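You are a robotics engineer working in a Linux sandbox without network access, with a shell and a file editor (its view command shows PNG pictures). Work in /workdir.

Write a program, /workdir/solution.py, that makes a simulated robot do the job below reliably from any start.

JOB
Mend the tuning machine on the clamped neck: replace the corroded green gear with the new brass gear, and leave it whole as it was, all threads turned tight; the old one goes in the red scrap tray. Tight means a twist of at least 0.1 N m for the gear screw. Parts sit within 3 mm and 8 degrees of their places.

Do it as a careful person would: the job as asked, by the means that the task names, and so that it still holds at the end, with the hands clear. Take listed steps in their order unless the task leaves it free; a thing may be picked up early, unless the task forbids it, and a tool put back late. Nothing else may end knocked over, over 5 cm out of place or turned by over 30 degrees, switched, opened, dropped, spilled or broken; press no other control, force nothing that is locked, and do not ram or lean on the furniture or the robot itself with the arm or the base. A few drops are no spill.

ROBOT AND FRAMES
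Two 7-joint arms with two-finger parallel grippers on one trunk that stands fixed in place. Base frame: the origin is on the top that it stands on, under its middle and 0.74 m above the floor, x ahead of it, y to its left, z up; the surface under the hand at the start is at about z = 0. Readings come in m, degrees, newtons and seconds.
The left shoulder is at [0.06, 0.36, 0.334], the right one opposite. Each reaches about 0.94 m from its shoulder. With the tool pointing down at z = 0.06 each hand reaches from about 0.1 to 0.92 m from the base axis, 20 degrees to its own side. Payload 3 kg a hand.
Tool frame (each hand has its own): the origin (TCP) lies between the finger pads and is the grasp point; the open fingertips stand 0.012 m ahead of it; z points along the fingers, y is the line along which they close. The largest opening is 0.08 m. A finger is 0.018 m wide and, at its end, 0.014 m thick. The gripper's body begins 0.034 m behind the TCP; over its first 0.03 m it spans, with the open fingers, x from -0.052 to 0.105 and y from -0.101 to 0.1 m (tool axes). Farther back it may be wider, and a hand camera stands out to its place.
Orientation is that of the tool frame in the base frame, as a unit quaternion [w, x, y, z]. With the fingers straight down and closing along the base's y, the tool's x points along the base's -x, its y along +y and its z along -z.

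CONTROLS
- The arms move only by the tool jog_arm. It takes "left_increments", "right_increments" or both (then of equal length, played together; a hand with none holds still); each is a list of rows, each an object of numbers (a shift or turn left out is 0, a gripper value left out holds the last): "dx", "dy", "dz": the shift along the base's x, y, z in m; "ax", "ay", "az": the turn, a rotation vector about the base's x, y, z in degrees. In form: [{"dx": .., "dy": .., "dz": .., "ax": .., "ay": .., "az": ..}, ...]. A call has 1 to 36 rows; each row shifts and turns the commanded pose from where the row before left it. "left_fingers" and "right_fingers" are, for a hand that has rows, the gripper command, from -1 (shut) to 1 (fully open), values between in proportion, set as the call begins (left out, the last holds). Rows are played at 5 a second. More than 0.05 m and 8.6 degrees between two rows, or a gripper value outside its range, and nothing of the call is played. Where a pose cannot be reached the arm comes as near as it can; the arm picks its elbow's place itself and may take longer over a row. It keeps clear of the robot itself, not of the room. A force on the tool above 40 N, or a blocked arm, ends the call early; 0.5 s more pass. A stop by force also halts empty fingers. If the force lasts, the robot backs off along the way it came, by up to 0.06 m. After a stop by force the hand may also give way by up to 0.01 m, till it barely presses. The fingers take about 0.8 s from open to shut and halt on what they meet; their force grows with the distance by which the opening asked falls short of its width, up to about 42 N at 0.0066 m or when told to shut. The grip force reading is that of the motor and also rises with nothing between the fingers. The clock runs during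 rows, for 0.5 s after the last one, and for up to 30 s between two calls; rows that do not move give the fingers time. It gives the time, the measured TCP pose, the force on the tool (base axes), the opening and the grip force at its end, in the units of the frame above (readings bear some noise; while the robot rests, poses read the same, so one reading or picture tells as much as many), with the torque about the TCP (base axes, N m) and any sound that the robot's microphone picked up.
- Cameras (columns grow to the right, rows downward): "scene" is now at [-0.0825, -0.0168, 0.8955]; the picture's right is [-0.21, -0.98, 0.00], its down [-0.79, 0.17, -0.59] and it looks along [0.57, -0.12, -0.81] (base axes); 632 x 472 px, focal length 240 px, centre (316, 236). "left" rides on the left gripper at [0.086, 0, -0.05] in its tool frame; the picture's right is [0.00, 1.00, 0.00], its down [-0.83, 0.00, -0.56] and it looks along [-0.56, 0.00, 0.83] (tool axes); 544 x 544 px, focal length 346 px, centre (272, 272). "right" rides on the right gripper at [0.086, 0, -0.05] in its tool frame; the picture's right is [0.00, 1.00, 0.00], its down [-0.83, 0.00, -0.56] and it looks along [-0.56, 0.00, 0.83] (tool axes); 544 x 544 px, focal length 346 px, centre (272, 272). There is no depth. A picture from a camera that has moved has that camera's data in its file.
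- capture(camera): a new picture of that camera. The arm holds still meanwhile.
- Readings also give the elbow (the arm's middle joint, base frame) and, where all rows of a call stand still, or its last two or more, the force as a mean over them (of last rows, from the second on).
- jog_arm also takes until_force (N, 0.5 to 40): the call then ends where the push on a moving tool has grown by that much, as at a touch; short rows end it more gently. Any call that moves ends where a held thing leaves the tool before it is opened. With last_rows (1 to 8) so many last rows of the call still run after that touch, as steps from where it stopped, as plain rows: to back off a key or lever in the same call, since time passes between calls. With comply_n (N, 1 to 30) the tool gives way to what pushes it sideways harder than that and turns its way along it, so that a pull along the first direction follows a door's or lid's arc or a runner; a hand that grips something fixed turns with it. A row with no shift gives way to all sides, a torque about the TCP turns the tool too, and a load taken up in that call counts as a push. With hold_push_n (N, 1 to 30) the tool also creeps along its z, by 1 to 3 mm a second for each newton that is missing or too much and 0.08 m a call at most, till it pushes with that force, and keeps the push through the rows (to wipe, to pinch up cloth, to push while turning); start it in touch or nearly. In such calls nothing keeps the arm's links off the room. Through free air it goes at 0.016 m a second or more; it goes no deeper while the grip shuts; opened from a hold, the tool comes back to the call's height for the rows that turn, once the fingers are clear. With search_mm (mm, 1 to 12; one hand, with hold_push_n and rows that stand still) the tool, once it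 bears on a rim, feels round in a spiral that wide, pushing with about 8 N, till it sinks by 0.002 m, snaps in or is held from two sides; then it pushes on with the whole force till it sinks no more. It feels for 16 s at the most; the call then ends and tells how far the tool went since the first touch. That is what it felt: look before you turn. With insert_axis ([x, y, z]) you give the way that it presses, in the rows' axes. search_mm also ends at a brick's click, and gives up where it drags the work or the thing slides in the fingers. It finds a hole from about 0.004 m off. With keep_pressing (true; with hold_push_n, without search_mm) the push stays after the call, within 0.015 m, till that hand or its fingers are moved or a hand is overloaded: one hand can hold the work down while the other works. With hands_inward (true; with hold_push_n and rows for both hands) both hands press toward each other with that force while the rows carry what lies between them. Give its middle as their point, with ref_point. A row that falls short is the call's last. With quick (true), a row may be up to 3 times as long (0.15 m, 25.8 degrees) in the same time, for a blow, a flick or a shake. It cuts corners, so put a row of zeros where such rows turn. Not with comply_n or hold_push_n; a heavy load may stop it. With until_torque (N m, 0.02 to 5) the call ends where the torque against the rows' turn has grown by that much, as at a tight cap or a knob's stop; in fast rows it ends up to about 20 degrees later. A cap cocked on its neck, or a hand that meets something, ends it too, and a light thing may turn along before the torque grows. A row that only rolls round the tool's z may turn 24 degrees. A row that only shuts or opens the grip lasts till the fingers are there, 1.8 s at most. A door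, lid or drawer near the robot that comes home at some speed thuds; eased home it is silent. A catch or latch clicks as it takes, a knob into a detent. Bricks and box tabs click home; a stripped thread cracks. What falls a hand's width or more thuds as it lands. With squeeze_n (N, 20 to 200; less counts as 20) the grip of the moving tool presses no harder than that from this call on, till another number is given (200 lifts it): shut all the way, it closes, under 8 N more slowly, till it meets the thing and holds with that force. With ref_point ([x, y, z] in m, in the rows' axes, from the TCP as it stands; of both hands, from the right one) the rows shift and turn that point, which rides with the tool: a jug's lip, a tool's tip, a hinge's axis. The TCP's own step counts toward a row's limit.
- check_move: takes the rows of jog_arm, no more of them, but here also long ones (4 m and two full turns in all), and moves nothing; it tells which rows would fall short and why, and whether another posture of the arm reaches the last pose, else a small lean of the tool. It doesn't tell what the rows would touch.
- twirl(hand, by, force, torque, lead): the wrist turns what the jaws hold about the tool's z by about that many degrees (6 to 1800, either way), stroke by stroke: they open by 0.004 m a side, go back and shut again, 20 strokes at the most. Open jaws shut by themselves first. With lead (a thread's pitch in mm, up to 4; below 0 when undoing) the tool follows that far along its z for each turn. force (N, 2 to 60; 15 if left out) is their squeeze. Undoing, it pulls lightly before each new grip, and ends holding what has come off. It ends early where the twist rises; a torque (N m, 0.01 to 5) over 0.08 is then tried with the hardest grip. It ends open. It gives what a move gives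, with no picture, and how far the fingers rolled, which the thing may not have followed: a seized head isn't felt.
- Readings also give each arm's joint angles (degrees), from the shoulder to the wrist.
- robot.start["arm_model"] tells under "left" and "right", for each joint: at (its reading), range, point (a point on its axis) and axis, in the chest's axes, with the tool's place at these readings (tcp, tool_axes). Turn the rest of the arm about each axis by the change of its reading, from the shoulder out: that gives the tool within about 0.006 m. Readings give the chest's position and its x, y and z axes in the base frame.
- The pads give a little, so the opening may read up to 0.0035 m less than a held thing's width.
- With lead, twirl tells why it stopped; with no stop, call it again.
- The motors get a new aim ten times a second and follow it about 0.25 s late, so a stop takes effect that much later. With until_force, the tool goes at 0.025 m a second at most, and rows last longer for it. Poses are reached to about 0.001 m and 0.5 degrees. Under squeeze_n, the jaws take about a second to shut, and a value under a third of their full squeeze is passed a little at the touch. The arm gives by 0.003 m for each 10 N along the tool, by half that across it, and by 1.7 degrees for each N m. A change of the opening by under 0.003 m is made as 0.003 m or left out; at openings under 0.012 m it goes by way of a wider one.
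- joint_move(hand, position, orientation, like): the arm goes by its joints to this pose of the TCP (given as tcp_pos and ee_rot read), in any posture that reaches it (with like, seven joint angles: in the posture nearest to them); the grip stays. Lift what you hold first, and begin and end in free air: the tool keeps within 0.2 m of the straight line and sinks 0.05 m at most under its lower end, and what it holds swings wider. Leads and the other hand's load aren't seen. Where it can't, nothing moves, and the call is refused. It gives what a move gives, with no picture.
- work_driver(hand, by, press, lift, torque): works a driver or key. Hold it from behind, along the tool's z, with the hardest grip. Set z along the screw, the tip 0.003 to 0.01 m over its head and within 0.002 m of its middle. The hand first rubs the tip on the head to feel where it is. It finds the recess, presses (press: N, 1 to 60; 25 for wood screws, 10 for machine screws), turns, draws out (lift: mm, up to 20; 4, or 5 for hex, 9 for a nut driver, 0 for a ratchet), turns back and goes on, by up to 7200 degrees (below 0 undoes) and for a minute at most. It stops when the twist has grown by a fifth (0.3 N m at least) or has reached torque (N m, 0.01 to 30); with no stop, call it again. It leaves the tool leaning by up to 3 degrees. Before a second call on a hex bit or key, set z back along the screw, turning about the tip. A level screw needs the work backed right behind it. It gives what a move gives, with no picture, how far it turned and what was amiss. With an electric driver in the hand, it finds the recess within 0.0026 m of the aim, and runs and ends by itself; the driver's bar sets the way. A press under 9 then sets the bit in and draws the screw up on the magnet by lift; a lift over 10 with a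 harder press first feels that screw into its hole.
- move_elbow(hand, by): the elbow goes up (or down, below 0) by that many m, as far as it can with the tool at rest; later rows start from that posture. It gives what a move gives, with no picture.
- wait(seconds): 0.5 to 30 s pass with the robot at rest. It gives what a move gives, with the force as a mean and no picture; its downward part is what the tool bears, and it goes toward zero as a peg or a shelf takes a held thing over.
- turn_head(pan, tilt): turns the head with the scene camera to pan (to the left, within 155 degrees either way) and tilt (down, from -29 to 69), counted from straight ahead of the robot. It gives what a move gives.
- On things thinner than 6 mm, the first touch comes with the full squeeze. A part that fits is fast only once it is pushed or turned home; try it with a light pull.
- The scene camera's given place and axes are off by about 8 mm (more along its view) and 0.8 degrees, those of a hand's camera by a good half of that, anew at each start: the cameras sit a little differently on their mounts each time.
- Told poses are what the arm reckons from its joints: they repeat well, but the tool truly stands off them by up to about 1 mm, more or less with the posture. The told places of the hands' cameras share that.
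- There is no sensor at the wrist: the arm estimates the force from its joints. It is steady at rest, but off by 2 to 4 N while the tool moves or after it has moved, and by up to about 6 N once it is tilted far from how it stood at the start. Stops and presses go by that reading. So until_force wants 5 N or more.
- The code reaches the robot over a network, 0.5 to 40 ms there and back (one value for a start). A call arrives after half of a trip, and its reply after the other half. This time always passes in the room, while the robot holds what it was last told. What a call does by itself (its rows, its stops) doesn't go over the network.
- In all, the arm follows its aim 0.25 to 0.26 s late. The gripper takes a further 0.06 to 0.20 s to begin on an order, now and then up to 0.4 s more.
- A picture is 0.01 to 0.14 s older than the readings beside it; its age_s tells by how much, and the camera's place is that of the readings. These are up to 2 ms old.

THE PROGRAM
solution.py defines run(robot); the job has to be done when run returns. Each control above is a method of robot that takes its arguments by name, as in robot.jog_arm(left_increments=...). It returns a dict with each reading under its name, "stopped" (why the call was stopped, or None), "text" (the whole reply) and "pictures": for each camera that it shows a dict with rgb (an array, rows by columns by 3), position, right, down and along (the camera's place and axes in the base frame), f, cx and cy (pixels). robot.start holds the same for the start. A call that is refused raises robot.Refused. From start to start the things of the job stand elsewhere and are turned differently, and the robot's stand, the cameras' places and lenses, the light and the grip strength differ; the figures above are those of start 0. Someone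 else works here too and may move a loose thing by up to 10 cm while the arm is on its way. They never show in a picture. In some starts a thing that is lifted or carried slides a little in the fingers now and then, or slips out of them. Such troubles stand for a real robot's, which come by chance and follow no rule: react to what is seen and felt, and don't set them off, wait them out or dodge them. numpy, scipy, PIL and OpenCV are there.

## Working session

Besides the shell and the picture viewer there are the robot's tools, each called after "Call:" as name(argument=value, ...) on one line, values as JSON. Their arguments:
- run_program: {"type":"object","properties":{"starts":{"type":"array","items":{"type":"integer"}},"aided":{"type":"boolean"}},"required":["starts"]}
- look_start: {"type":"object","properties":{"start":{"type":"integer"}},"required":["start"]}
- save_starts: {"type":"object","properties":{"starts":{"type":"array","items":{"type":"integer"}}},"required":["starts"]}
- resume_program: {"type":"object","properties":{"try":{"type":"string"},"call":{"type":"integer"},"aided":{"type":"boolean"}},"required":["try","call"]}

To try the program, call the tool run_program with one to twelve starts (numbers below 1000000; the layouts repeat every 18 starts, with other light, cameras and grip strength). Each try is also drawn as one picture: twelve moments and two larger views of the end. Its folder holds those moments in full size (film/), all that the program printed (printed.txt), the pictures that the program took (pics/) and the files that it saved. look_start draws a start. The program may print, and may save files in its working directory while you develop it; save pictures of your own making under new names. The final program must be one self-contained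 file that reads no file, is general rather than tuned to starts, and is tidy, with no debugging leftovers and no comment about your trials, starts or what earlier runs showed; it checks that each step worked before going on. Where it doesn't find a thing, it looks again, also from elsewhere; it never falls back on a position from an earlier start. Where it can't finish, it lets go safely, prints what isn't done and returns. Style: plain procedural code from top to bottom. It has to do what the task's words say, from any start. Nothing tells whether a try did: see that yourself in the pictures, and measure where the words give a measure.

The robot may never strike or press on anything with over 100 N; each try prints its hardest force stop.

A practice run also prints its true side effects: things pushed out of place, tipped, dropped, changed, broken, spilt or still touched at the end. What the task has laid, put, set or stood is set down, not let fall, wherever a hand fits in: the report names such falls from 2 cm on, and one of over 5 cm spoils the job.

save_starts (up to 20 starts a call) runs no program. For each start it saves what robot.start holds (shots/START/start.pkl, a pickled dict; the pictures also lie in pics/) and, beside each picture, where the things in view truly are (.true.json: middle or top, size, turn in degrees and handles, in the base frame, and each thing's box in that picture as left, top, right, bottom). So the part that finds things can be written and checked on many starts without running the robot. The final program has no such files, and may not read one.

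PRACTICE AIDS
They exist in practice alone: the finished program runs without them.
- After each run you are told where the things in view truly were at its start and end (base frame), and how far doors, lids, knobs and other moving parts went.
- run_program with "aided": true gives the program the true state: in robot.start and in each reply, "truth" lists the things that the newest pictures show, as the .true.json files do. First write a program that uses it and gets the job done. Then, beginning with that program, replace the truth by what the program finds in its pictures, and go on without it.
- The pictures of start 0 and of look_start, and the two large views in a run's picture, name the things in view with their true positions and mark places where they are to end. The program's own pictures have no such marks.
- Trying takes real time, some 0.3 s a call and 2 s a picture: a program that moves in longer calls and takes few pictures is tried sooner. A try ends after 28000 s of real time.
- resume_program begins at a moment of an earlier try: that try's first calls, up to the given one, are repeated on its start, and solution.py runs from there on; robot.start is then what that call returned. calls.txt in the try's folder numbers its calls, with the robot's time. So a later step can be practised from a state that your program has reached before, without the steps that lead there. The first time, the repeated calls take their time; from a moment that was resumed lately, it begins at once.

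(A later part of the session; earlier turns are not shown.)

View /workdir/pics/w61.png

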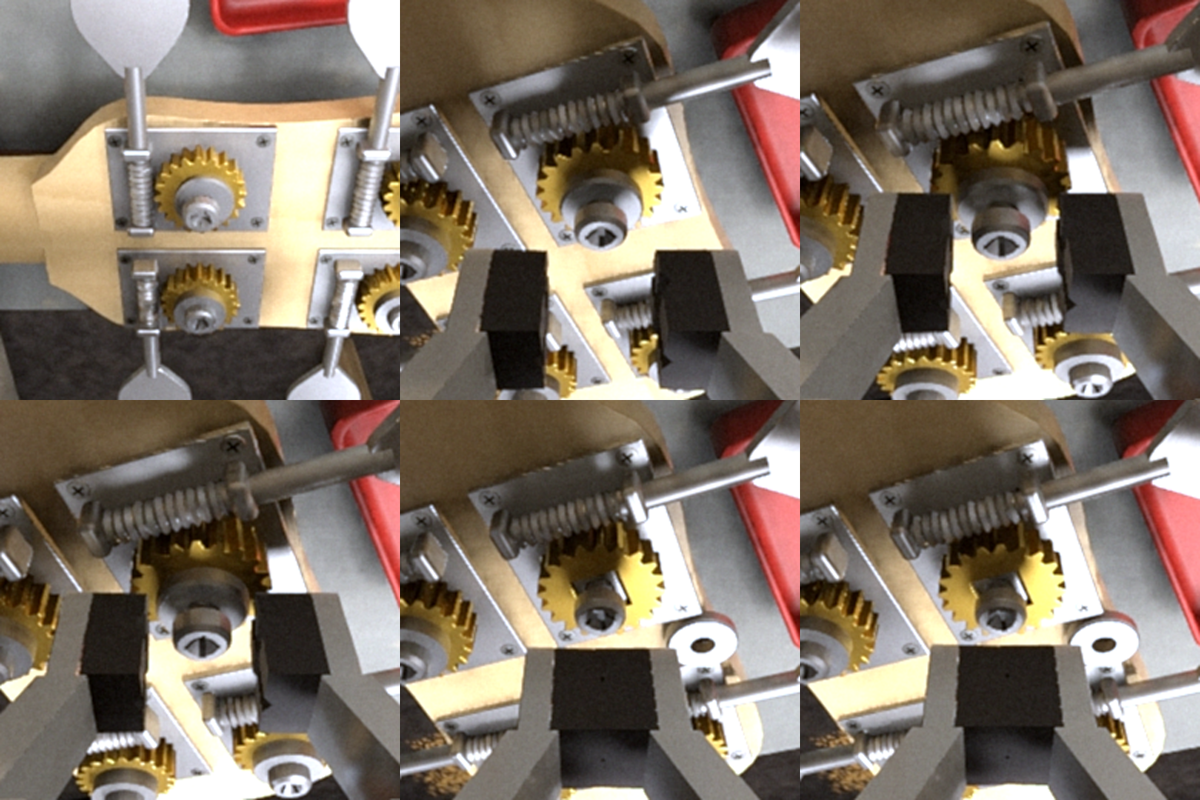

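```bash
cd /workdir && wc -l src/*.py && cat src/a_head.py src/b_move.py
```

```text
  120 src/a_head.py
   89 src/b_move.py
  142 src/c_cam.py
  118 src/d_fit.py
   86 src/e_find.py
  176 src/f_room.py
  163 src/g_parts.py
  172 src/h_carry.py
   55 src/i_screw.py
  173 src/j_driver.py
  153 src/z_run.py
 1447 total
"""Replace the corroded green gear of a tuning machine with the new brass one.

The right hand does the work and its camera does the looking. Lengths are in
metres and angles in degrees. Places are in the room's frame, which is the base
frame as the calibrated camera sees it. A part's pose is a pair (place, axes);
the hand's is a place, a yaw and a tilt about the line along which it closes.
The machine's frame has its origin on the table under the green gear's post,
with y along the neck toward the head's end.
"""
from contextlib import suppress
from itertools import islice, product

import cv2
import numpy as np
from scipy.optimize import least_squares
from scipy.spatial.transform import Rotation

UP = np.array([0.0, 0.0, 1.0])
NONE = np.zeros(3)

# The hand, in its tool frame. A box is (x from, to, y from, to, z from, to).
FINGERTIP, FINGER_HALF_WIDTH, WIDE_OPEN = 0.012, 0.009, 0.08
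CAMERA_PLACE = np.array([0.086, 0.0, -0.05])
CAMERA_LEAN = 34.25  # with the tool tilted by this much the camera looks straight down
YAW_RANGE = (-55, 195)  # well inside the wrist's limits
HAND_BOXES = [(-0.027, 0.027, -0.105, 0.105, -0.05, -0.032), (-0.034, 0.034, -0.105, 0.105, -0.115, -0.045),
              (-0.054, -0.028, -0.018, 0.018, -0.086, -0.043), (0.03, 0.112, -0.02, 0.02, -0.092, -0.043),
              (-0.047, 0.047, -0.047, 0.047, -0.25, -0.11)]
SHOULDER, FOREARM_RADIUS = np.array([0.06, -0.36, 0.334]), 0.055

SAFE_HEIGHT = 0.35  # the hand clears everything on the table from here up
SURVEY_HEIGHT = 0.46  # the camera's, with the hand above the safe height
TRAVEL_MARGIN = 0.014  # leaves room for a part in the jaws
TILTS = (0, -12, 15, 30, 45)  # those tried where the hand is cramped
TOUCH = 6  # newtons
SCREW_OPENING, DRIVER_OPENING = 0.019, 0.046
TWIST, TWIST_READINGS = 0.2, 12  # N m, as a mean of so many noisy readings; about twice what is asked
GEAR_LEAD = 3  # the gear is left turned this far against the way in which the screw will drag it
RAKE_RUN = 0.115  # the driver comes from this far back when it has to fish for a gear
SLOW_STROKES = 8  # without the driver, each of these draws the seated screw a little tighter
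ATTEMPTS = 8
LEAST_SCORE = {"old gear": 0.3, "new gear": 0.3, "washer": 0.5, "driver": 0.4}  # a worse fit is not the part
STILL_THERE = 0.3  # the least score of a part that is seen again where it was

# The parts' sizes.
GEAR_RADIUS, GEAR_ROOT, GEAR_HOLE, GEAR_THICK, GEAR_TEETH = 0.014, 0.012, 0.0106, 0.008, 20
WASHER_RADIUS, WASHER_THICK = 0.009, 0.004
HEAD_RADIUS, HEAD_THICK = 0.0055, 0.004
THREAD_LENGTH, THREAD_STROKES = 0.004, 7  # from the thread's mouth to the seat
TRAY_FLOOR, TRAY_RIM = 0.004, 0.022
HANDLE_RADIUS, DRIVER_LENGTH, SHAFT_LENGTH = 0.0125, 0.155, 0.068  # the radius is to the flats of the six-sided handle
DRIVER_GRIP, DRIVER_CARRY = 0.129, 0.243  # from the tip up to where it is held, and the hand's height with it
HOLE_RADIUS, HOLE_BOTTOM, BLOCK_TOP = 0.0035, 0.004, 0.046  # the block in which the driver stands
SIZES = {"old gear": (GEAR_RADIUS, GEAR_THICK), "new gear": (GEAR_RADIUS, GEAR_THICK),
         "washer": (WASHER_RADIUS, WASHER_THICK), "driver": (HANDLE_RADIUS, DRIVER_LENGTH)}

# The headstock, in the machine's frame: its four posts, and the small screws that hold their plates.
MACHINE_UNDERSIDE, PLATE_TOP = 0.04, 0.062
GEAR_TOP = PLATE_TOP + GEAR_THICK
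WASHER_TOP = GEAR_TOP + WASHER_THICK
HEAD_TOP = WASHER_TOP + HEAD_THICK
POSTS = np.array([[x, y, 0.0] for x in (0, 0.046) for y in (0, 0.070)])
PLATE_SCREWS = np.array([post + [x, y, 0.0629] for post in POSTS for x in (-0.015, 0.015) for y in (-0.0261, 0.0187)])
MACHINE_BOXES = [(-0.022, 0.068, -0.052, 0.113, MACHINE_UNDERSIDE, PLATE_TOP),  # the headstock
                 (0, 0.046, -0.16, -0.05, 0.02, 0.066), (-0.018, 0.062, -0.142, -0.098, 0, 0.076),  # neck and clamp
                 *[(-0.016, 0.062, y - 0.022, y - 0.0135, PLATE_TOP, 0.071) for y in (0, 0.070)],  # the worms
                 *[(-0.04, 0.086, y - 0.02, y - 0.016, 0.064, 0.069) for y in (0, 0.070)]]  # their shafts
KEYS = np.array([[x, y - 0.018, 0.067] for x in (-0.055, 0.101) for y in (0, 0.070)])
KEY_RADIUS, KEY_THICK = 0.0155, 0.006

# Where parts are sought: x and y in the machine's frame, the camera's distance and the hand's tilt.
SEARCH_VIEWS = ((-0.15, 0, 0.25, CAMERA_LEAN), (-0.04, 0.02, 0.17, -10), (-0.01, 0.02, 0.25, CAMERA_LEAN),
                (-0.2, 0.1, 0.25, CAMERA_LEAN), (-0.2, -0.08, 0.25, CAMERA_LEAN), (-0.03, -0.07, 0.17, -10),
                (-0.03, 0.12, 0.17, 0), (-0.32, 0.03, 0.25, CAMERA_LEAN))
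DRIVER_VIEWS = ((-0.28, -0.05), (-0.28, 0.15), (-0.1, 0.05))

HAND = {}  # the right hand's latest readings
ROOM = {}  # what has been measured of the room and of the camera


class Unfinished(Exception):
    """The job cannot be carried on."""


def unit(v):
    return np.asarray(v, float) / np.linalg.norm(v)


def turned(axis, degrees):
    return Rotation.from_euler(axis, degrees, degrees=True).as_matrix()


def wrapped(angle, period):
    return (angle + period / 2) % period - period / 2


def at_height(place, z):
    return np.array([place[0], place[1], z])


def flat_distance(a, b):
    return np.linalg.norm((np.asarray(a) - b)[..., :2], axis=-1)


def heading(axes):
    return np.degrees(np.arctan2(axes[1, 0], axes[0, 0]))


def lean(axes):
    """The angle between a part's own axis and the upright."""
    return np.degrees(np.arccos(np.clip(axes[2, 2], -1, 1)))


def machine_to_room(points):
    return ROOM["origin"] + np.asarray(points) @ turned("z", ROOM["heading"]).T


def room_to_machine(points):
    return (np.asarray(points) - ROOM["origin"]) @ turned("z", ROOM["heading"])


# -------------------------------------------------------------- moving the hand

def hand_axes(yaw, tilt):
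    return turned("yz", [tilt, yaw]) @ np.diag([-1.0, 1.0, -1.0])


def note(reply):
    """Keep a reply's readings; True if its call ran to the end."""
    axes = Rotation.from_quat(np.roll(reply["right_ee_rot"], -1)).as_matrix()
    middle = np.mean(YAW_RANGE)
    yaw = middle + wrapped(np.degrees(np.arctan2(-axes[0, 1], axes[1, 1])) - middle, 360)
    back = -turned("z", -yaw) @ axes[:, 2]
    HAND.update(place=np.array(reply["right_tcp_pos"]) + ROOM["offset"], axes=axes, yaw=yaw,
                tilt=np.degrees(np.arctan2(back[0], back[2])), gap=reply["right_finger_gap"],
                twist=reply["right_wrist_torque"][2], stopped=reply.get("stopped"),
                posture={"position": list(reply["right_tcp_pos"]), "orientation": list(reply["right_ee_rot"]),
                         "like": list(reply["right_joint angles"])})
    return not HAND["stopped"]


def row(shift=NONE, turn=NONE):
    return dict(zip(("dx", "dy", "dz", "ax", "ay", "az"), map(float, np.r_[shift, turn])))


def jog(robot, rows, **options):
    return all(note(robot.jog_arm(right_increments=rows[k:k + 36], **options)) for k in range(0, len(rows), 36))


def grip(robot, gap):
    """Drive the jaws to this opening; a stop by force halts them, so they are told again."""
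    return any(jog(robot, [row()] * 2, right_fingers=float(np.clip(gap / 0.04 - 1, -1, 1))) for _ in range(3))


def poses_between(start, goal, step):
    """Hand poses on the straight way from one to another, the first left out."""
    count = max(1, np.linalg.norm(goal[0] - start[0]) / step, np.hypot(goal[1] - start[1], goal[2] - start[2]) / 7.5)
    return [tuple(a + (b - a) * part for a, b in zip(start, goal))
            for part in np.linspace(0, 1, int(np.ceil(count)) + 1)[1:]]


def hand_pose():
    return HAND["place"], HAND["yaw"], HAND["tilt"]


def rows_through(poses):
    rows, place, axes = [], HAND["place"], HAND["axes"]
    for goal, yaw, tilt in poses:
        rows.append(row(goal - place, Rotation.from_matrix(hand_axes(yaw, tilt) @ axes.T).as_rotvec(degrees=True)))
        place, axes = goal, hand_axes(yaw, tilt)
    return rows


def move(robot, pose, step=0.025, **options):
    """Go straight to a pose; True if the hand got there."""
    return (jog(robot, rows_through(poses_between(hand_pose(), pose, step)), **options)
            and np.linalg.norm(HAND["place"] - pose[0]) < 0.008)


def rows_along(shift, step):
    count = max(1, int(np.ceil(np.linalg.norm(shift) / step)))
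    return [row(np.asarray(shift) / count)] * count


def slide(robot, shift, step=0.025, **options):
    """Shift the hand without turning it; True if nothing stopped it."""
    return jog(robot, rows_along(shift, step), **options)


def ease(robot, shift, slow=0.004):
    """Shift the hand, the last stretch slowly, till it touches something; True if it touched nothing."""
    last = unit(shift) * min(slow, np.linalg.norm(shift))
    return jog(robot, rows_along(shift - last, 0.003) + rows_along(last, 0.0007), until_force=TOUCH)


def in_reach(robot, pose):
    poses = poses_between(hand_pose(), pose, 0.05)
    reply = robot.check_move(right_increments=rows_through(poses[::-1][::1 + len(poses) // 30][::-1]))
    return not any("fall short" in key for key in reply)


def park_left_hand(robot):
    """Up, and out to its own side."""
    place = np.array(robot.start["left_tcp_pos"])
    for goal in (at_height(place, max(place[2], SAFE_HEIGHT)), np.array([0.45, 0.38, SAFE_HEIGHT])):
        count = 1 + int(np.linalg.norm(goal - place) / 0.04)
        note(robot.jog_arm(left_increments=[row((goal - place) / count)] * count))
        place = goal
```

```bash
cd /workdir && cat src/i_screw.py src/j_driver.py
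```

```text
# -------------------------------------------------------------- turning the screw

def come_over_screw(robot, gap):
    grip(robot, gap)
    if not travel(robot, (ROOM["origin"] + (HEAD_TOP + FINGERTIP + 0.022) * UP, np.mean(YAW_RANGE), 0)):
        raise Unfinished("the way to the screw is blocked")
    slide(robot, -0.012 * UP)
    centre_over(robot, post_seen, NONE)


def feel_head(robot):
    """The height of the screw's head, by a touch with the shut jaws."""
    come_over_screw(robot, 0)
    if slide(robot, -0.014 * UP, 0.0006, until_force=5):
        raise Unfinished("there is no screw on the post")
    note(robot.wait(seconds=0.5))
    height = HAND["place"][2] - FINGERTIP
    slide(robot, 0.01 * UP)
    return height


def roll(robot, yaw, pace=23):
    """Turn the hand about its own axis to this yaw, by at most pace degrees a row."""
    count = 1 + int(abs(yaw - HAND["yaw"]) / pace)
    return jog(robot, [row(turn=(HAND["yaw"] - yaw) / count * HAND["axes"][:, 2])] * count)


def jaws_round_head(robot):
    come_over_screw(robot, SCREW_OPENING)
    if not ease(robot, (WASHER_TOP + 0.001 + FINGERTIP - HAND["place"][2]) * UP):
        slide(robot, 0.001 * UP)
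    centre_over(robot, post_seen, NONE)


def stroke(robot, tighten, pace):
    """Turn the screw by its head through the wrist's whole range; False if the jaws do not find the head."""
    start, end = YAW_RANGE[::-1] if tighten else YAW_RANGE
    follow = (-0.0005 if tighten else 0.0005) * UP
    roll(robot, start)
    grip(robot, 0)
    held = 2 * HEAD_RADIUS - 0.004 < HAND["gap"] < 2 * HEAD_RADIUS + 0.001
    turned_through = held and slide(robot, follow) and roll(robot, end, pace)
    grip(robot, SCREW_OPENING)
    return turned_through and slide(robot, -follow)


def turn_screw(robot, strokes, tighten, pace=23):
    """True if all the strokes were made."""
    jaws_round_head(robot)
    made = all(stroke(robot, tighten, pace) for _ in range(strokes))
    roll(robot, np.mean(YAW_RANGE))
    slide(robot, 0.025 * UP)
    return made



# -------------------------------------------------------- working with the driver

def keep_driver(place):
    """The standing driver is an obstacle of its own, in place of what the pictures gave of it."""
    tall = ROOM["obstacles"]["tall"]
    ROOM["obstacles"].update(tall=tall[(flat_distance(tall[:, :3], place) > 0.04) | (tall[:, 2] < BLOCK_TOP + 0.01)],
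                             driver=as_balls(at_height(place, 0) + np.arange(0.07, 0.155, 0.01)[:, None] * UP, 0.018))


def find_driver(robot):
    """The pose of the driver where it stands in its block; None if it is not seen standing."""
    grip(robot, WIDE_OPEN)
    for x, y in DRIVER_VIEWS:
        view = look(robot, machine_to_room([x, y, 0]), SURVEY_HEIGHT)
        for pixels in blobs(colour(view, "green"), 3, 400)[:4]:
            flat = on_level(view, pixels, DRIVER_GRIP)[:, :2].astype(np.float32)
            if not 24 < min(cv2.minAreaRect(flat * 1000)[1]) < 36:
                continue
            pose = at_height(on_level(view, outline_middle(pixels), 0.12), HOLE_BOTTOM + DRIVER_GRIP), np.eye(3)
            views = [look(robot, pose[0] + [0, side, 0], 0.18) for side in (0.03, -0.03)]
            pose, _ = fit_shape(HANDLE, views, pose, (0.01, 0.01, 0), (0, 0, 30), blur=0.002)
            pose, score = fit_shape(HANDLE, views, pose, (0.002, 0.002, 0), (0, 0, 15))
            if score > LEAST_SCORE["driver"]:
                keep_driver(pose[0])
                return pose
    return None


def plan_driver(robot, driver):
    """A pose in which the hand can take the driver by two flats and draw it out; or None.

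    The hand is always tilted: upright, this near to the shoulder, it would make the elbow swing out to the wall.
    """
    ROOM["obstacles"].pop("driver")
    yaw = wrapped(heading(driver[1]) + 30, 60)
    ways = [[(at_height(driver[0], z), yaw, tilt) for z in np.linspace(driver[0][2], DRIVER_CARRY, 4)]
            for tilt in (10, 20, 30, 40)]
    ways = [way for way in ways if all(clearance(pose, DRIVER_OPENING) > 0.008 for pose in way)]
    keep_driver(driver[0])
    return next((way[0] for way in ways if all(in_reach(robot, pose) for pose in way)), None)


def hole_seen(view):
    """The hole in the driver's block as this view shows it; where it was, if it does not show."""
    (place, _), score = fit_shape(HOLE, [view], (ROOM["hole"], np.eye(3)), (0.008, 0.008, 0), NONE)
    return place if score > STILL_THERE else ROOM["hole"]


def lift_to_carry(robot):
    """True if the hand got to the height at which the driver's tip clears the block and the headstock."""
    slide(robot, (DRIVER_CARRY - HAND["place"][2]) * UP, 0.004, until_force=12)
    return HAND["place"][2] > DRIVER_CARRY - 0.005


def carry_driver(robot, pose):
    return lift_to_carry(robot) and travel(robot, pose) and holding("driver")


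def leave_driver(robot):
    grip(robot, DRIVER_OPENING)
    HAND["part"] = None
    lift_to_carry(robot)
    keep_driver(ROOM["over hole"][0])


def see_tip(view):
    """Keep where the driver's tip is in the hand's frame, from a view that shows it against the plain block."""
    hanging = tool_place(view) - 0.009 * UP, turned("z", HAND["yaw"])
    pose, _ = fit_shape(BLADE, [view], hanging, (0, 0, 0.013), (1.5, 4, 0), blur=0.001)
    (place, axes), score = fit_shape(BLADE, [view], pose, (0.0005, 0.0003, 0.003), (0.6, 0.8, 0))
    if score > LEAST_SCORE["driver"]:
        HAND["load"] = (place - DRIVER_GRIP * axes[:, 2] - tool_place(view)) @ view["tool"]


def take_driver(robot, pose):
    """True if the driver hangs in the jaws, over the hole from which it was drawn."""
    ROOM["over hole"] = at_height(pose[0], DRIVER_CARRY), *pose[1:]
    grip(robot, DRIVER_OPENING)
    if travel(robot, ROOM["over hole"]) and move(robot, pose, 0.005, until_force=TOUCH):
        grip(robot, 0)
    if not (holding("driver") and lift_to_carry(robot) and holding("driver")):
        leave_driver(robot)
        return False
    HAND.update(part="driver", load=-DRIVER_GRIP * UP @ HAND["axes"])
    ROOM.update(hole=at_height(pose[0], BLOCK_TOP), posture=HAND["posture"])
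    ROOM["obstacles"].pop("driver")
    see_tip(take_view(robot))
    return True


def tip_height():
    return (HAND["place"] + HAND["axes"] @ HAND["load"])[2]


def lower_tip(robot, seen, mouth, nudge=NONE):
    """Bring the tip over the opening that the function seen finds at the height mouth; True if it sinks in untouched."""
    slide(robot, (mouth + 0.024 - tip_height()) * UP, 0.005, until_force=TOUCH)
    centre_over(robot, lambda view: seen(view) + nudge, HAND["load"])
    return ease(robot, (mouth - 0.009 - tip_height()) * UP, 0.013)


def drive_screw(robot):
    """Turn the screw about the driver's tip till the twist is felt or the wrist's range ends; the twist reached."""
    twists = [0] * TWIST_READINGS
    if carry_driver(robot, (ROOM["origin"] + DRIVER_CARRY * UP, YAW_RANGE[1] - 30, HAND["tilt"])):
        lower_tip(robot, post_seen, HEAD_TOP)
        slide(robot, -0.003 * UP, 0.001)  # the arm's give now presses the tip into the recess
        note(robot.wait(seconds=1))
        idle = max(HAND["twist"], 0)  # what the arm reads in this posture with no twist at all
        while (np.mean(twists) < TWIST and HAND["yaw"] > YAW_RANGE[0] + 15 and holding("driver")
               and jog(robot, [row(turn=-2 * UP)], ref_point=(HAND["axes"] @ HAND["load"]).tolist())):
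            twists = twists[1:] + [HAND["twist"] - idle]
        jog(robot, [row(turn=UP)] * 5 + [row(0.002 * UP, 0.5 * UP)] * 5)  # under twist, the tip is jammed in the recess
    return np.mean(twists)


def put_back_driver(robot):
    """Stand the driver in its hole again, unless it has slipped out of the jaws."""
    if lift_to_carry(robot):
        with suppress(robot.Refused):  # along a straight way the elbow may swing out; by the joints it cannot
            note(robot.joint_move(hand="right", **ROOM["posture"]))
    for nudge in [(0, 0)] * 2 + list(circle(0.0015, 6)):
        if carry_driver(robot, ROOM["over hole"]):
            see_tip(take_view(robot))
            if lower_tip(robot, hole_seen, BLOCK_TOP, at_height(nudge, 0)):
                ease(robot, (HOLE_BOTTOM - 0.004 - tip_height()) * UP, 0.008)
        if not holding("driver") or tip_height() < (HOLE_BOTTOM + BLOCK_TOP) / 2:
            leave_driver(robot)
            return
    raise Unfinished("the driver does not go back into its block")


def driver_clears(tip, axis):
    """Whether the driver, with a gear round its tip, is clear of all obstacles."""
    balls = all_obstacles()
    along = (balls[:, :3] - tip) @ axis
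    room = np.linalg.norm(np.cross(balls[:, :3] - tip, axis), axis=1) - balls[:, 3]
    needed = np.select([balls[:, 2] < GEAR_THICK, along < SHAFT_LENGTH], [0.01, 0.005], 0.016)
    return (room > needed)[(along > -0.01) & (along < DRIVER_LENGTH)].all()


def plan_rake(robot, gear):
    """The hand's pose from which the driver goes lengthwise into a gear's hole, its axis and the pull; or None."""
    for slant, spot in product((0, -15, -30), free_spots(ROOM["table view"])[:60]):
        axis, tilt, pull = turned("y", slant)[:, 2], HAND["tilt"] + slant, at_height(spot - gear, 0)
        turns = gear + np.array([RAKE_RUN * axis, NONE, pull, pull + RAKE_RUN * axis])
        tips = np.vstack([np.linspace(a, b, 40) for a, b in zip(turns, turns[1:])])
        poses = [(tip - hand_axes(0, tilt) @ HAND["load"], 0, tilt) for tip in tips[::5]]
        if (all(driver_clears(tip, axis) for tip in tips) and all(clearance(pose, HAND["gap"]) > 0.008 for pose in poses)
                and all(in_reach(robot, pose) for pose in poses[::8])):
            return poses[0], axis, pull
    return None


def rake_out(robot, name, place):
    """Draw a gear out of a cramped place on the table, with the driver's tip in its hole."""
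    driver = name != "washer" and place[2] < GEAR_THICK and find_driver(robot)
    pose = driver and plan_driver(robot, driver)
    if pose and not take_driver(robot, pose):
        return
    plan = pose and plan_rake(robot, place + GEAR_THICK / 4 * UP)
    if not plan:
        raise Unfinished(f"the hand cannot get at the {name}")
    start, axis, pull = plan
    if carry_driver(robot, start):
        ease(robot, -(RAKE_RUN + 0.012) * axis, 0.016)
        slide(robot, 0.002 * axis)
        if tip_height() < GEAR_THICK - 0.002 and slide(robot, pull, 0.004, until_force=TOUCH):
            ROOM["places"][name] = place + pull
        slide(robot, RAKE_RUN * axis, 0.006)
    put_back_driver(robot)
```

```bash
cd /workdir && cat src/z_run.py; cat dev/build.sh; cat dev/full.py; cat dev/L dev/D; ls dev
```

```text
# ---------------------------------------------------------------- the job's steps

def on_post(name, pose, views, seat):
    post = np.mean([post_seen(view) for view in views], 0)
    return (flat_distance(pose[0], post) < 0.0015 and lean(pose[1]) < 6
            and abs(pose[0][2] - SIZES[name][1] / 2 - seat) < 0.002)


def look_things_over(robot):
    """Nothing is taken apart before the tray and the new gear have been seen."""
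    keep_part("old gear", (ROOM["origin"] + (GEAR_TOP - GEAR_THICK / 2) * UP, np.eye(3)))
    keep_part("washer", (ROOM["origin"] + (WASHER_TOP - WASHER_THICK / 2) * UP, np.eye(3)))
    ROOM["table view"] = find_tray(robot)
    locate(robot, "new gear")


def undo_screw(robot):
    """A touch on the head, whose height is known, first corrects the hand's height."""
    ROOM["droop"] = np.clip(feel_head(robot) - HEAD_TOP, -0.003, 0.003)
    ROOM["offset"] = ROOM["offset"] - ROOM["droop"] * UP
    strokes = THREAD_STROKES
    for _ in range(ATTEMPTS):
        made = turn_screw(robot, strokes, False)
        left = 1 - (feel_head(robot) - HEAD_TOP) / THREAD_LENGTH
        if made and left < 0.25:
            return
        strokes = 1 + max(1, round(left * THREAD_STROKES))
    raise Unfinished("the screw does not come up")


def take_off_screw(robot):
    """The washer is lifted with the loose screw hanging in it, and the two are stood on the table."""
    for _ in range(ATTEMPTS):
        pose, views = locate(robot, "washer")
        if pose[0][2] < 0.03:
            return
        plan = plan_grasp(robot, "washer", pose)
        if not pick_up(robot, "washer", pose, plan):
            continue
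        if HAND["stopped"]:  # the thread still holds the screw
            move(robot, plan[0], 0.002, until_force=TOUCH)
            let_go(robot, "washer", plan[2], 0.03 * UP)
            turn_screw(robot, 2, False)
        else:
            lay_aside(robot, "washer")
    raise Unfinished("the screw and its washer do not come off")


def scrap_old_gear(robot):
    placed = False
    for _ in range(ATTEMPTS):
        find_tray(robot)
        pose, _ = locate(robot, "old gear")
        if placed and depth_in_tray(pose[0]) > 0.01 and pose[0][2] < TRAY_FLOOR + GEAR_THICK:
            return
        placed = pick_up(robot, "old gear", pose, plan_grasp(robot, "old gear", pose)) and lay_in_tray(robot, "old gear")
    raise Unfinished("the old gear does not get into the tray")


def fit_new_gear(robot):
    for _ in range(ATTEMPTS):
        pose, views = locate(robot, "new gear")
        if on_post("new gear", pose, views, PLATE_TOP):
            return
        plan = plan_grasp(robot, "new gear", pose, square=True) if lean(pose[1]) < 10 else None
        if not pick_up(robot, "new gear", pose, plan or plan_grasp(robot, "new gear", pose)):
            continue
        if plan:
            put_on_post(robot, "new gear", PLATE_TOP)
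        else:
            lay_aside(robot, "new gear")
    raise Unfinished("the new gear does not go on its post")


def put_back_screw(robot):
    for _ in range(ATTEMPTS):
        pose, views = locate(robot, "washer")
        if on_post("washer", pose, views, GEAR_TOP):
            return
        plan = plan_grasp(robot, "washer", pose)
        if not pick_up(robot, "washer", pose, plan):
            continue
        if plan[0][2] == 0:
            put_on_post(robot, "washer", GEAR_TOP)
        else:
            lay_aside(robot, "washer")
    raise Unfinished("the screw and its washer do not go back")


def run_screw_home(robot):
    strokes = THREAD_STROKES
    for _ in range(ATTEMPTS):
        turn_screw(robot, strokes, True)
        left = (feel_head(robot) - HEAD_TOP) / THREAD_LENGTH
        if left < -0.5:
            raise Unfinished("the screw has fallen out of its washer")
        if left < 0.2:
            return
        strokes = 1 + max(1, round(left * THREAD_STROKES))
    raise Unfinished("the screw does not go home")


def tighten_screw(robot):
    """With the driver, through which the twist can be felt; failing that, as far as the fingers can."""
    tight = False
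    for _ in range(ATTEMPTS):
        driver = find_driver(robot)
        if tight and driver:
            return
        pose = driver and plan_driver(robot, driver)
        if not pose:
            break
        if take_driver(robot, pose):
            tight = drive_screw(robot) >= TWIST
            put_back_driver(robot)
    if tight:
        raise Unfinished("the screw is tight, but the driver does not stand in its block")
    turn_screw(robot, SLOW_STROKES, True, pace=5)
    raise Unfinished("the driver cannot be used, and the twist that the fingers gave the screw is too small to be felt")


def withdraw(robot):
    """Put down whatever is still held, and lift the open hand clear."""
    with suppress(Unfinished):
        if HAND["part"] == "driver":
            put_back_driver(robot)
        elif HAND["part"] and holding(HAND["part"]):
            lay_aside(robot, HAND["part"])
    if HAND["part"] and holding(HAND["part"]):  # no free place: it is left on whatever lies under it
        slide(robot, -HAND["place"][2] * UP, 0.002, until_force=TOUCH)
    grip(robot, HAND["gap"] + 0.006)
    rise(robot)


def run(robot):
    ROOM.update(mount=np.zeros(7), white=np.ones(3), offset=NONE, droop=0.0, obstacles={}, places={})
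    HAND["part"] = None
    note(robot.start)
    steps = [("find the machine", survey), ("find the tray and the new gear", look_things_over),
             ("undo the screw", undo_screw), ("take off the screw and washer", take_off_screw),
             ("put the old gear in the tray", scrap_old_gear), ("fit the new gear", fit_new_gear),
             ("put back the washer and screw", put_back_screw), ("run the screw home", run_screw_home),
             ("tighten the screw and put the driver back", tighten_screw)]
    for number, (_, step) in enumerate(steps):
        try:
            step(robot)
        except (Unfinished, robot.Refused) as trouble:
            print(f"Stopped, since {trouble}. Not done: " + ", ".join(words for words, _ in steps[number:]) + ".")
            break
    else:
        print("The new gear is on, its screw is tight and the old gear lies in the tray.")
    withdraw(robot)
#!/bin/bash
# build.sh            -> final program ; build.sh dev/x.py -> sources + wrapper + x
cd /workdir
if [ -z "$1" ]; then cat src/*.py > solution.py; else cat src/*.py dev/wrap.py "$@" > solution.py; fi
python -c "import ast;ast.parse(open('/workdir/solution.py').read())" && wc -l solution.py
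for _n in ('survey look_things_over undo_screw take_off_screw scrap_old_gear fit_new_gear put_back_screw tighten_screw locate pick_up set_down put_on_post square_up_gear turn_screw find_tray').split(): trace(_n, True)
for _n in ('calibrate stands_on_post part_in_views plan_grasp take_hold on_post post_seen feel_head fit_part screw_in_washer resting_pose').split(): trace(_n)
def after(name, *names):
    f = globals()[name]
    def g(*a, **k):
        r = f(*a, **k); tell(*names); save_room(); return r
    globals()[name] = g
def _locate(robot, name, f=locate):
    r = f(robot, name)
    tell(*{'washer': ('washer', 'gear screw'), 'old gear': ('corroded',), 'new gear': ('brass',)}[name]); save_room(); return r
locate = _locate
after('turn_screw', 'gear screw'); after('square_up_gear', 'brass')
def _move(robot, pose, *a, f=move, **k):
    r = f(robot, pose, *a, **k)
    if not r and not HAND['stopped']: log('SHORT', fmt(pose), fmt(hand_pose()))
    return r
move = _move
for _n in 'find_driver plan_driver take_driver drive_screw put_back_driver'.split(): trace(_n, True)
N = 'green cross screwdriver'
def true_driver(tag):
    t = _D['truth'].get(N); c = np.array(t['centre'])
    log('   TRUE', tag, 'centre in hand', np.round((c - HAND['place'] + ROOM['offset']) * 1e3, 1), 'room', mm(c), 'yaw', t['yaw'], 'tilt', t['tilt'], t['foot_top_z'], 'gap', HAND['gap'], 'screw', _D['truth']['gear screw']['yaw'])
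def lower_tip(robot, *a, f=lower_tip):
    true_driver('load ' + str(np.round(HAND['axes'] @ HAND['load'] * 1e3, 1))); return f(robot, *a)
def fit_shape(shape, *a, f=fit_shape, **k):
    r = f(shape, *a, **k)
    if (shape is HOLE and r[1] < 0.8) or (shape is BLADE and not k and r[1] < 0.6) or (shape is HANDLE and not k and r[1] < 0.55): log('fit', fmt(r))
    return r
def jog(robot, rows, f=jog, **k):
    if 'ref_point' in k and not _D.get('tw'): log('idle', HAND['twist'])
    r = f(robot, rows, **k)
    if 'ref_point' in k: _D.setdefault('tw', []).append((HAND['yaw'], HAND['twist'], _D['last']['right_force'][2], HAND['place'][2]))
    elif _D.get('tw'):
        a = np.array(_D.pop('tw')); n = len(a) // 6 * 6; b = a[len(a) - n:].reshape(-1, 6, 4).mean(1)
        log('to yaw %d' % a[-1, 0], 'tw ', np.round(b[:, 1] * 100).astype(int), 'sd %.3f' % (np.diff(a[:, 1]).std() / 1.41), 'Fz', np.round(b[[0, -1], 2]).astype(int), 'z', np.round(b[[0, -1], 3] * 1e3, 1))
    return r
trace('run_screw_home', True); trace('rake_out', True); trace('plan_rake')
def note(reply, f=note):
    _D['static'] = reply['right_wrist_torque'][2] if not _D.get('tw') else _D.get('static'); return f(reply)
def tighten_screw(robot, f=tighten_screw):
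    try: f(robot)
    finally:
        true_driver('end'); tell('brass', 'washer', 'gear screw')
def run(robot, f=run):
    f(Spy(robot)); log('END')
#!/bin/bash
# L run [extra grep -v pattern]
grep -v -E "fit_part|resting_pose|on_post |post_seen|part_in_views|take_hold|> locate|find_tray|> pick_up${2:+|$2}" /workdir/runs/$1/log.txt | sed 's/(right hand): //; s/the force on the tool changed by as much as was asked.*as far along as/TOUCH/; s/stopped in //; s/; the commanded pose is now the measured one//; s/   */  /g' | cut -c1-170
#!/bin/bash
for r in "$@"; do echo "== $r"; sed 's/(right hand): //; s/the force on the tool changed by as much as was asked[^(]*/TOUCH /; s/stopped in //; s/   */  /g; s/centre in hand/h/; s/ gap 0.0[0-9]*//' /workdir/runs/$r/log.txt | cut -c6-200 | awk '/> find_driver/{p=1} p||/ELBOW|GRIP/' | grep -v -E "> [a-z_]*(driver|screw)|TRUE found|< find_driver.*\[|take_driver  -> True|put_back_driver  -> None"; done
D
L
_a.py
build.sh
cal.pkl
calrep.py
cases.py
det.py
drv0.py
drv1.py
drv2.py
drv3.py
e1.py
e10.py
e11.py
e12.py
e13.py
e2.py
e3.py
e4.py
e5.py
e6.py
e7.py
e8.py
e9.py
elb.py
elb2.py
f1.py
f2.py
f3.py
f4.py
f5.py
f6.py
f7.py
f8.py
fallback_025.py
full.py
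jm.py
lib0.py
lib1.py
mc.py
mc2.py
meas.py
meas2.py
mos.py
mounts.pkl
moved.py
off.py
over.py
pull.py
rake.py
reach.py
src_038
src_before_driver
sub.py
tq.py
wrap.py
```

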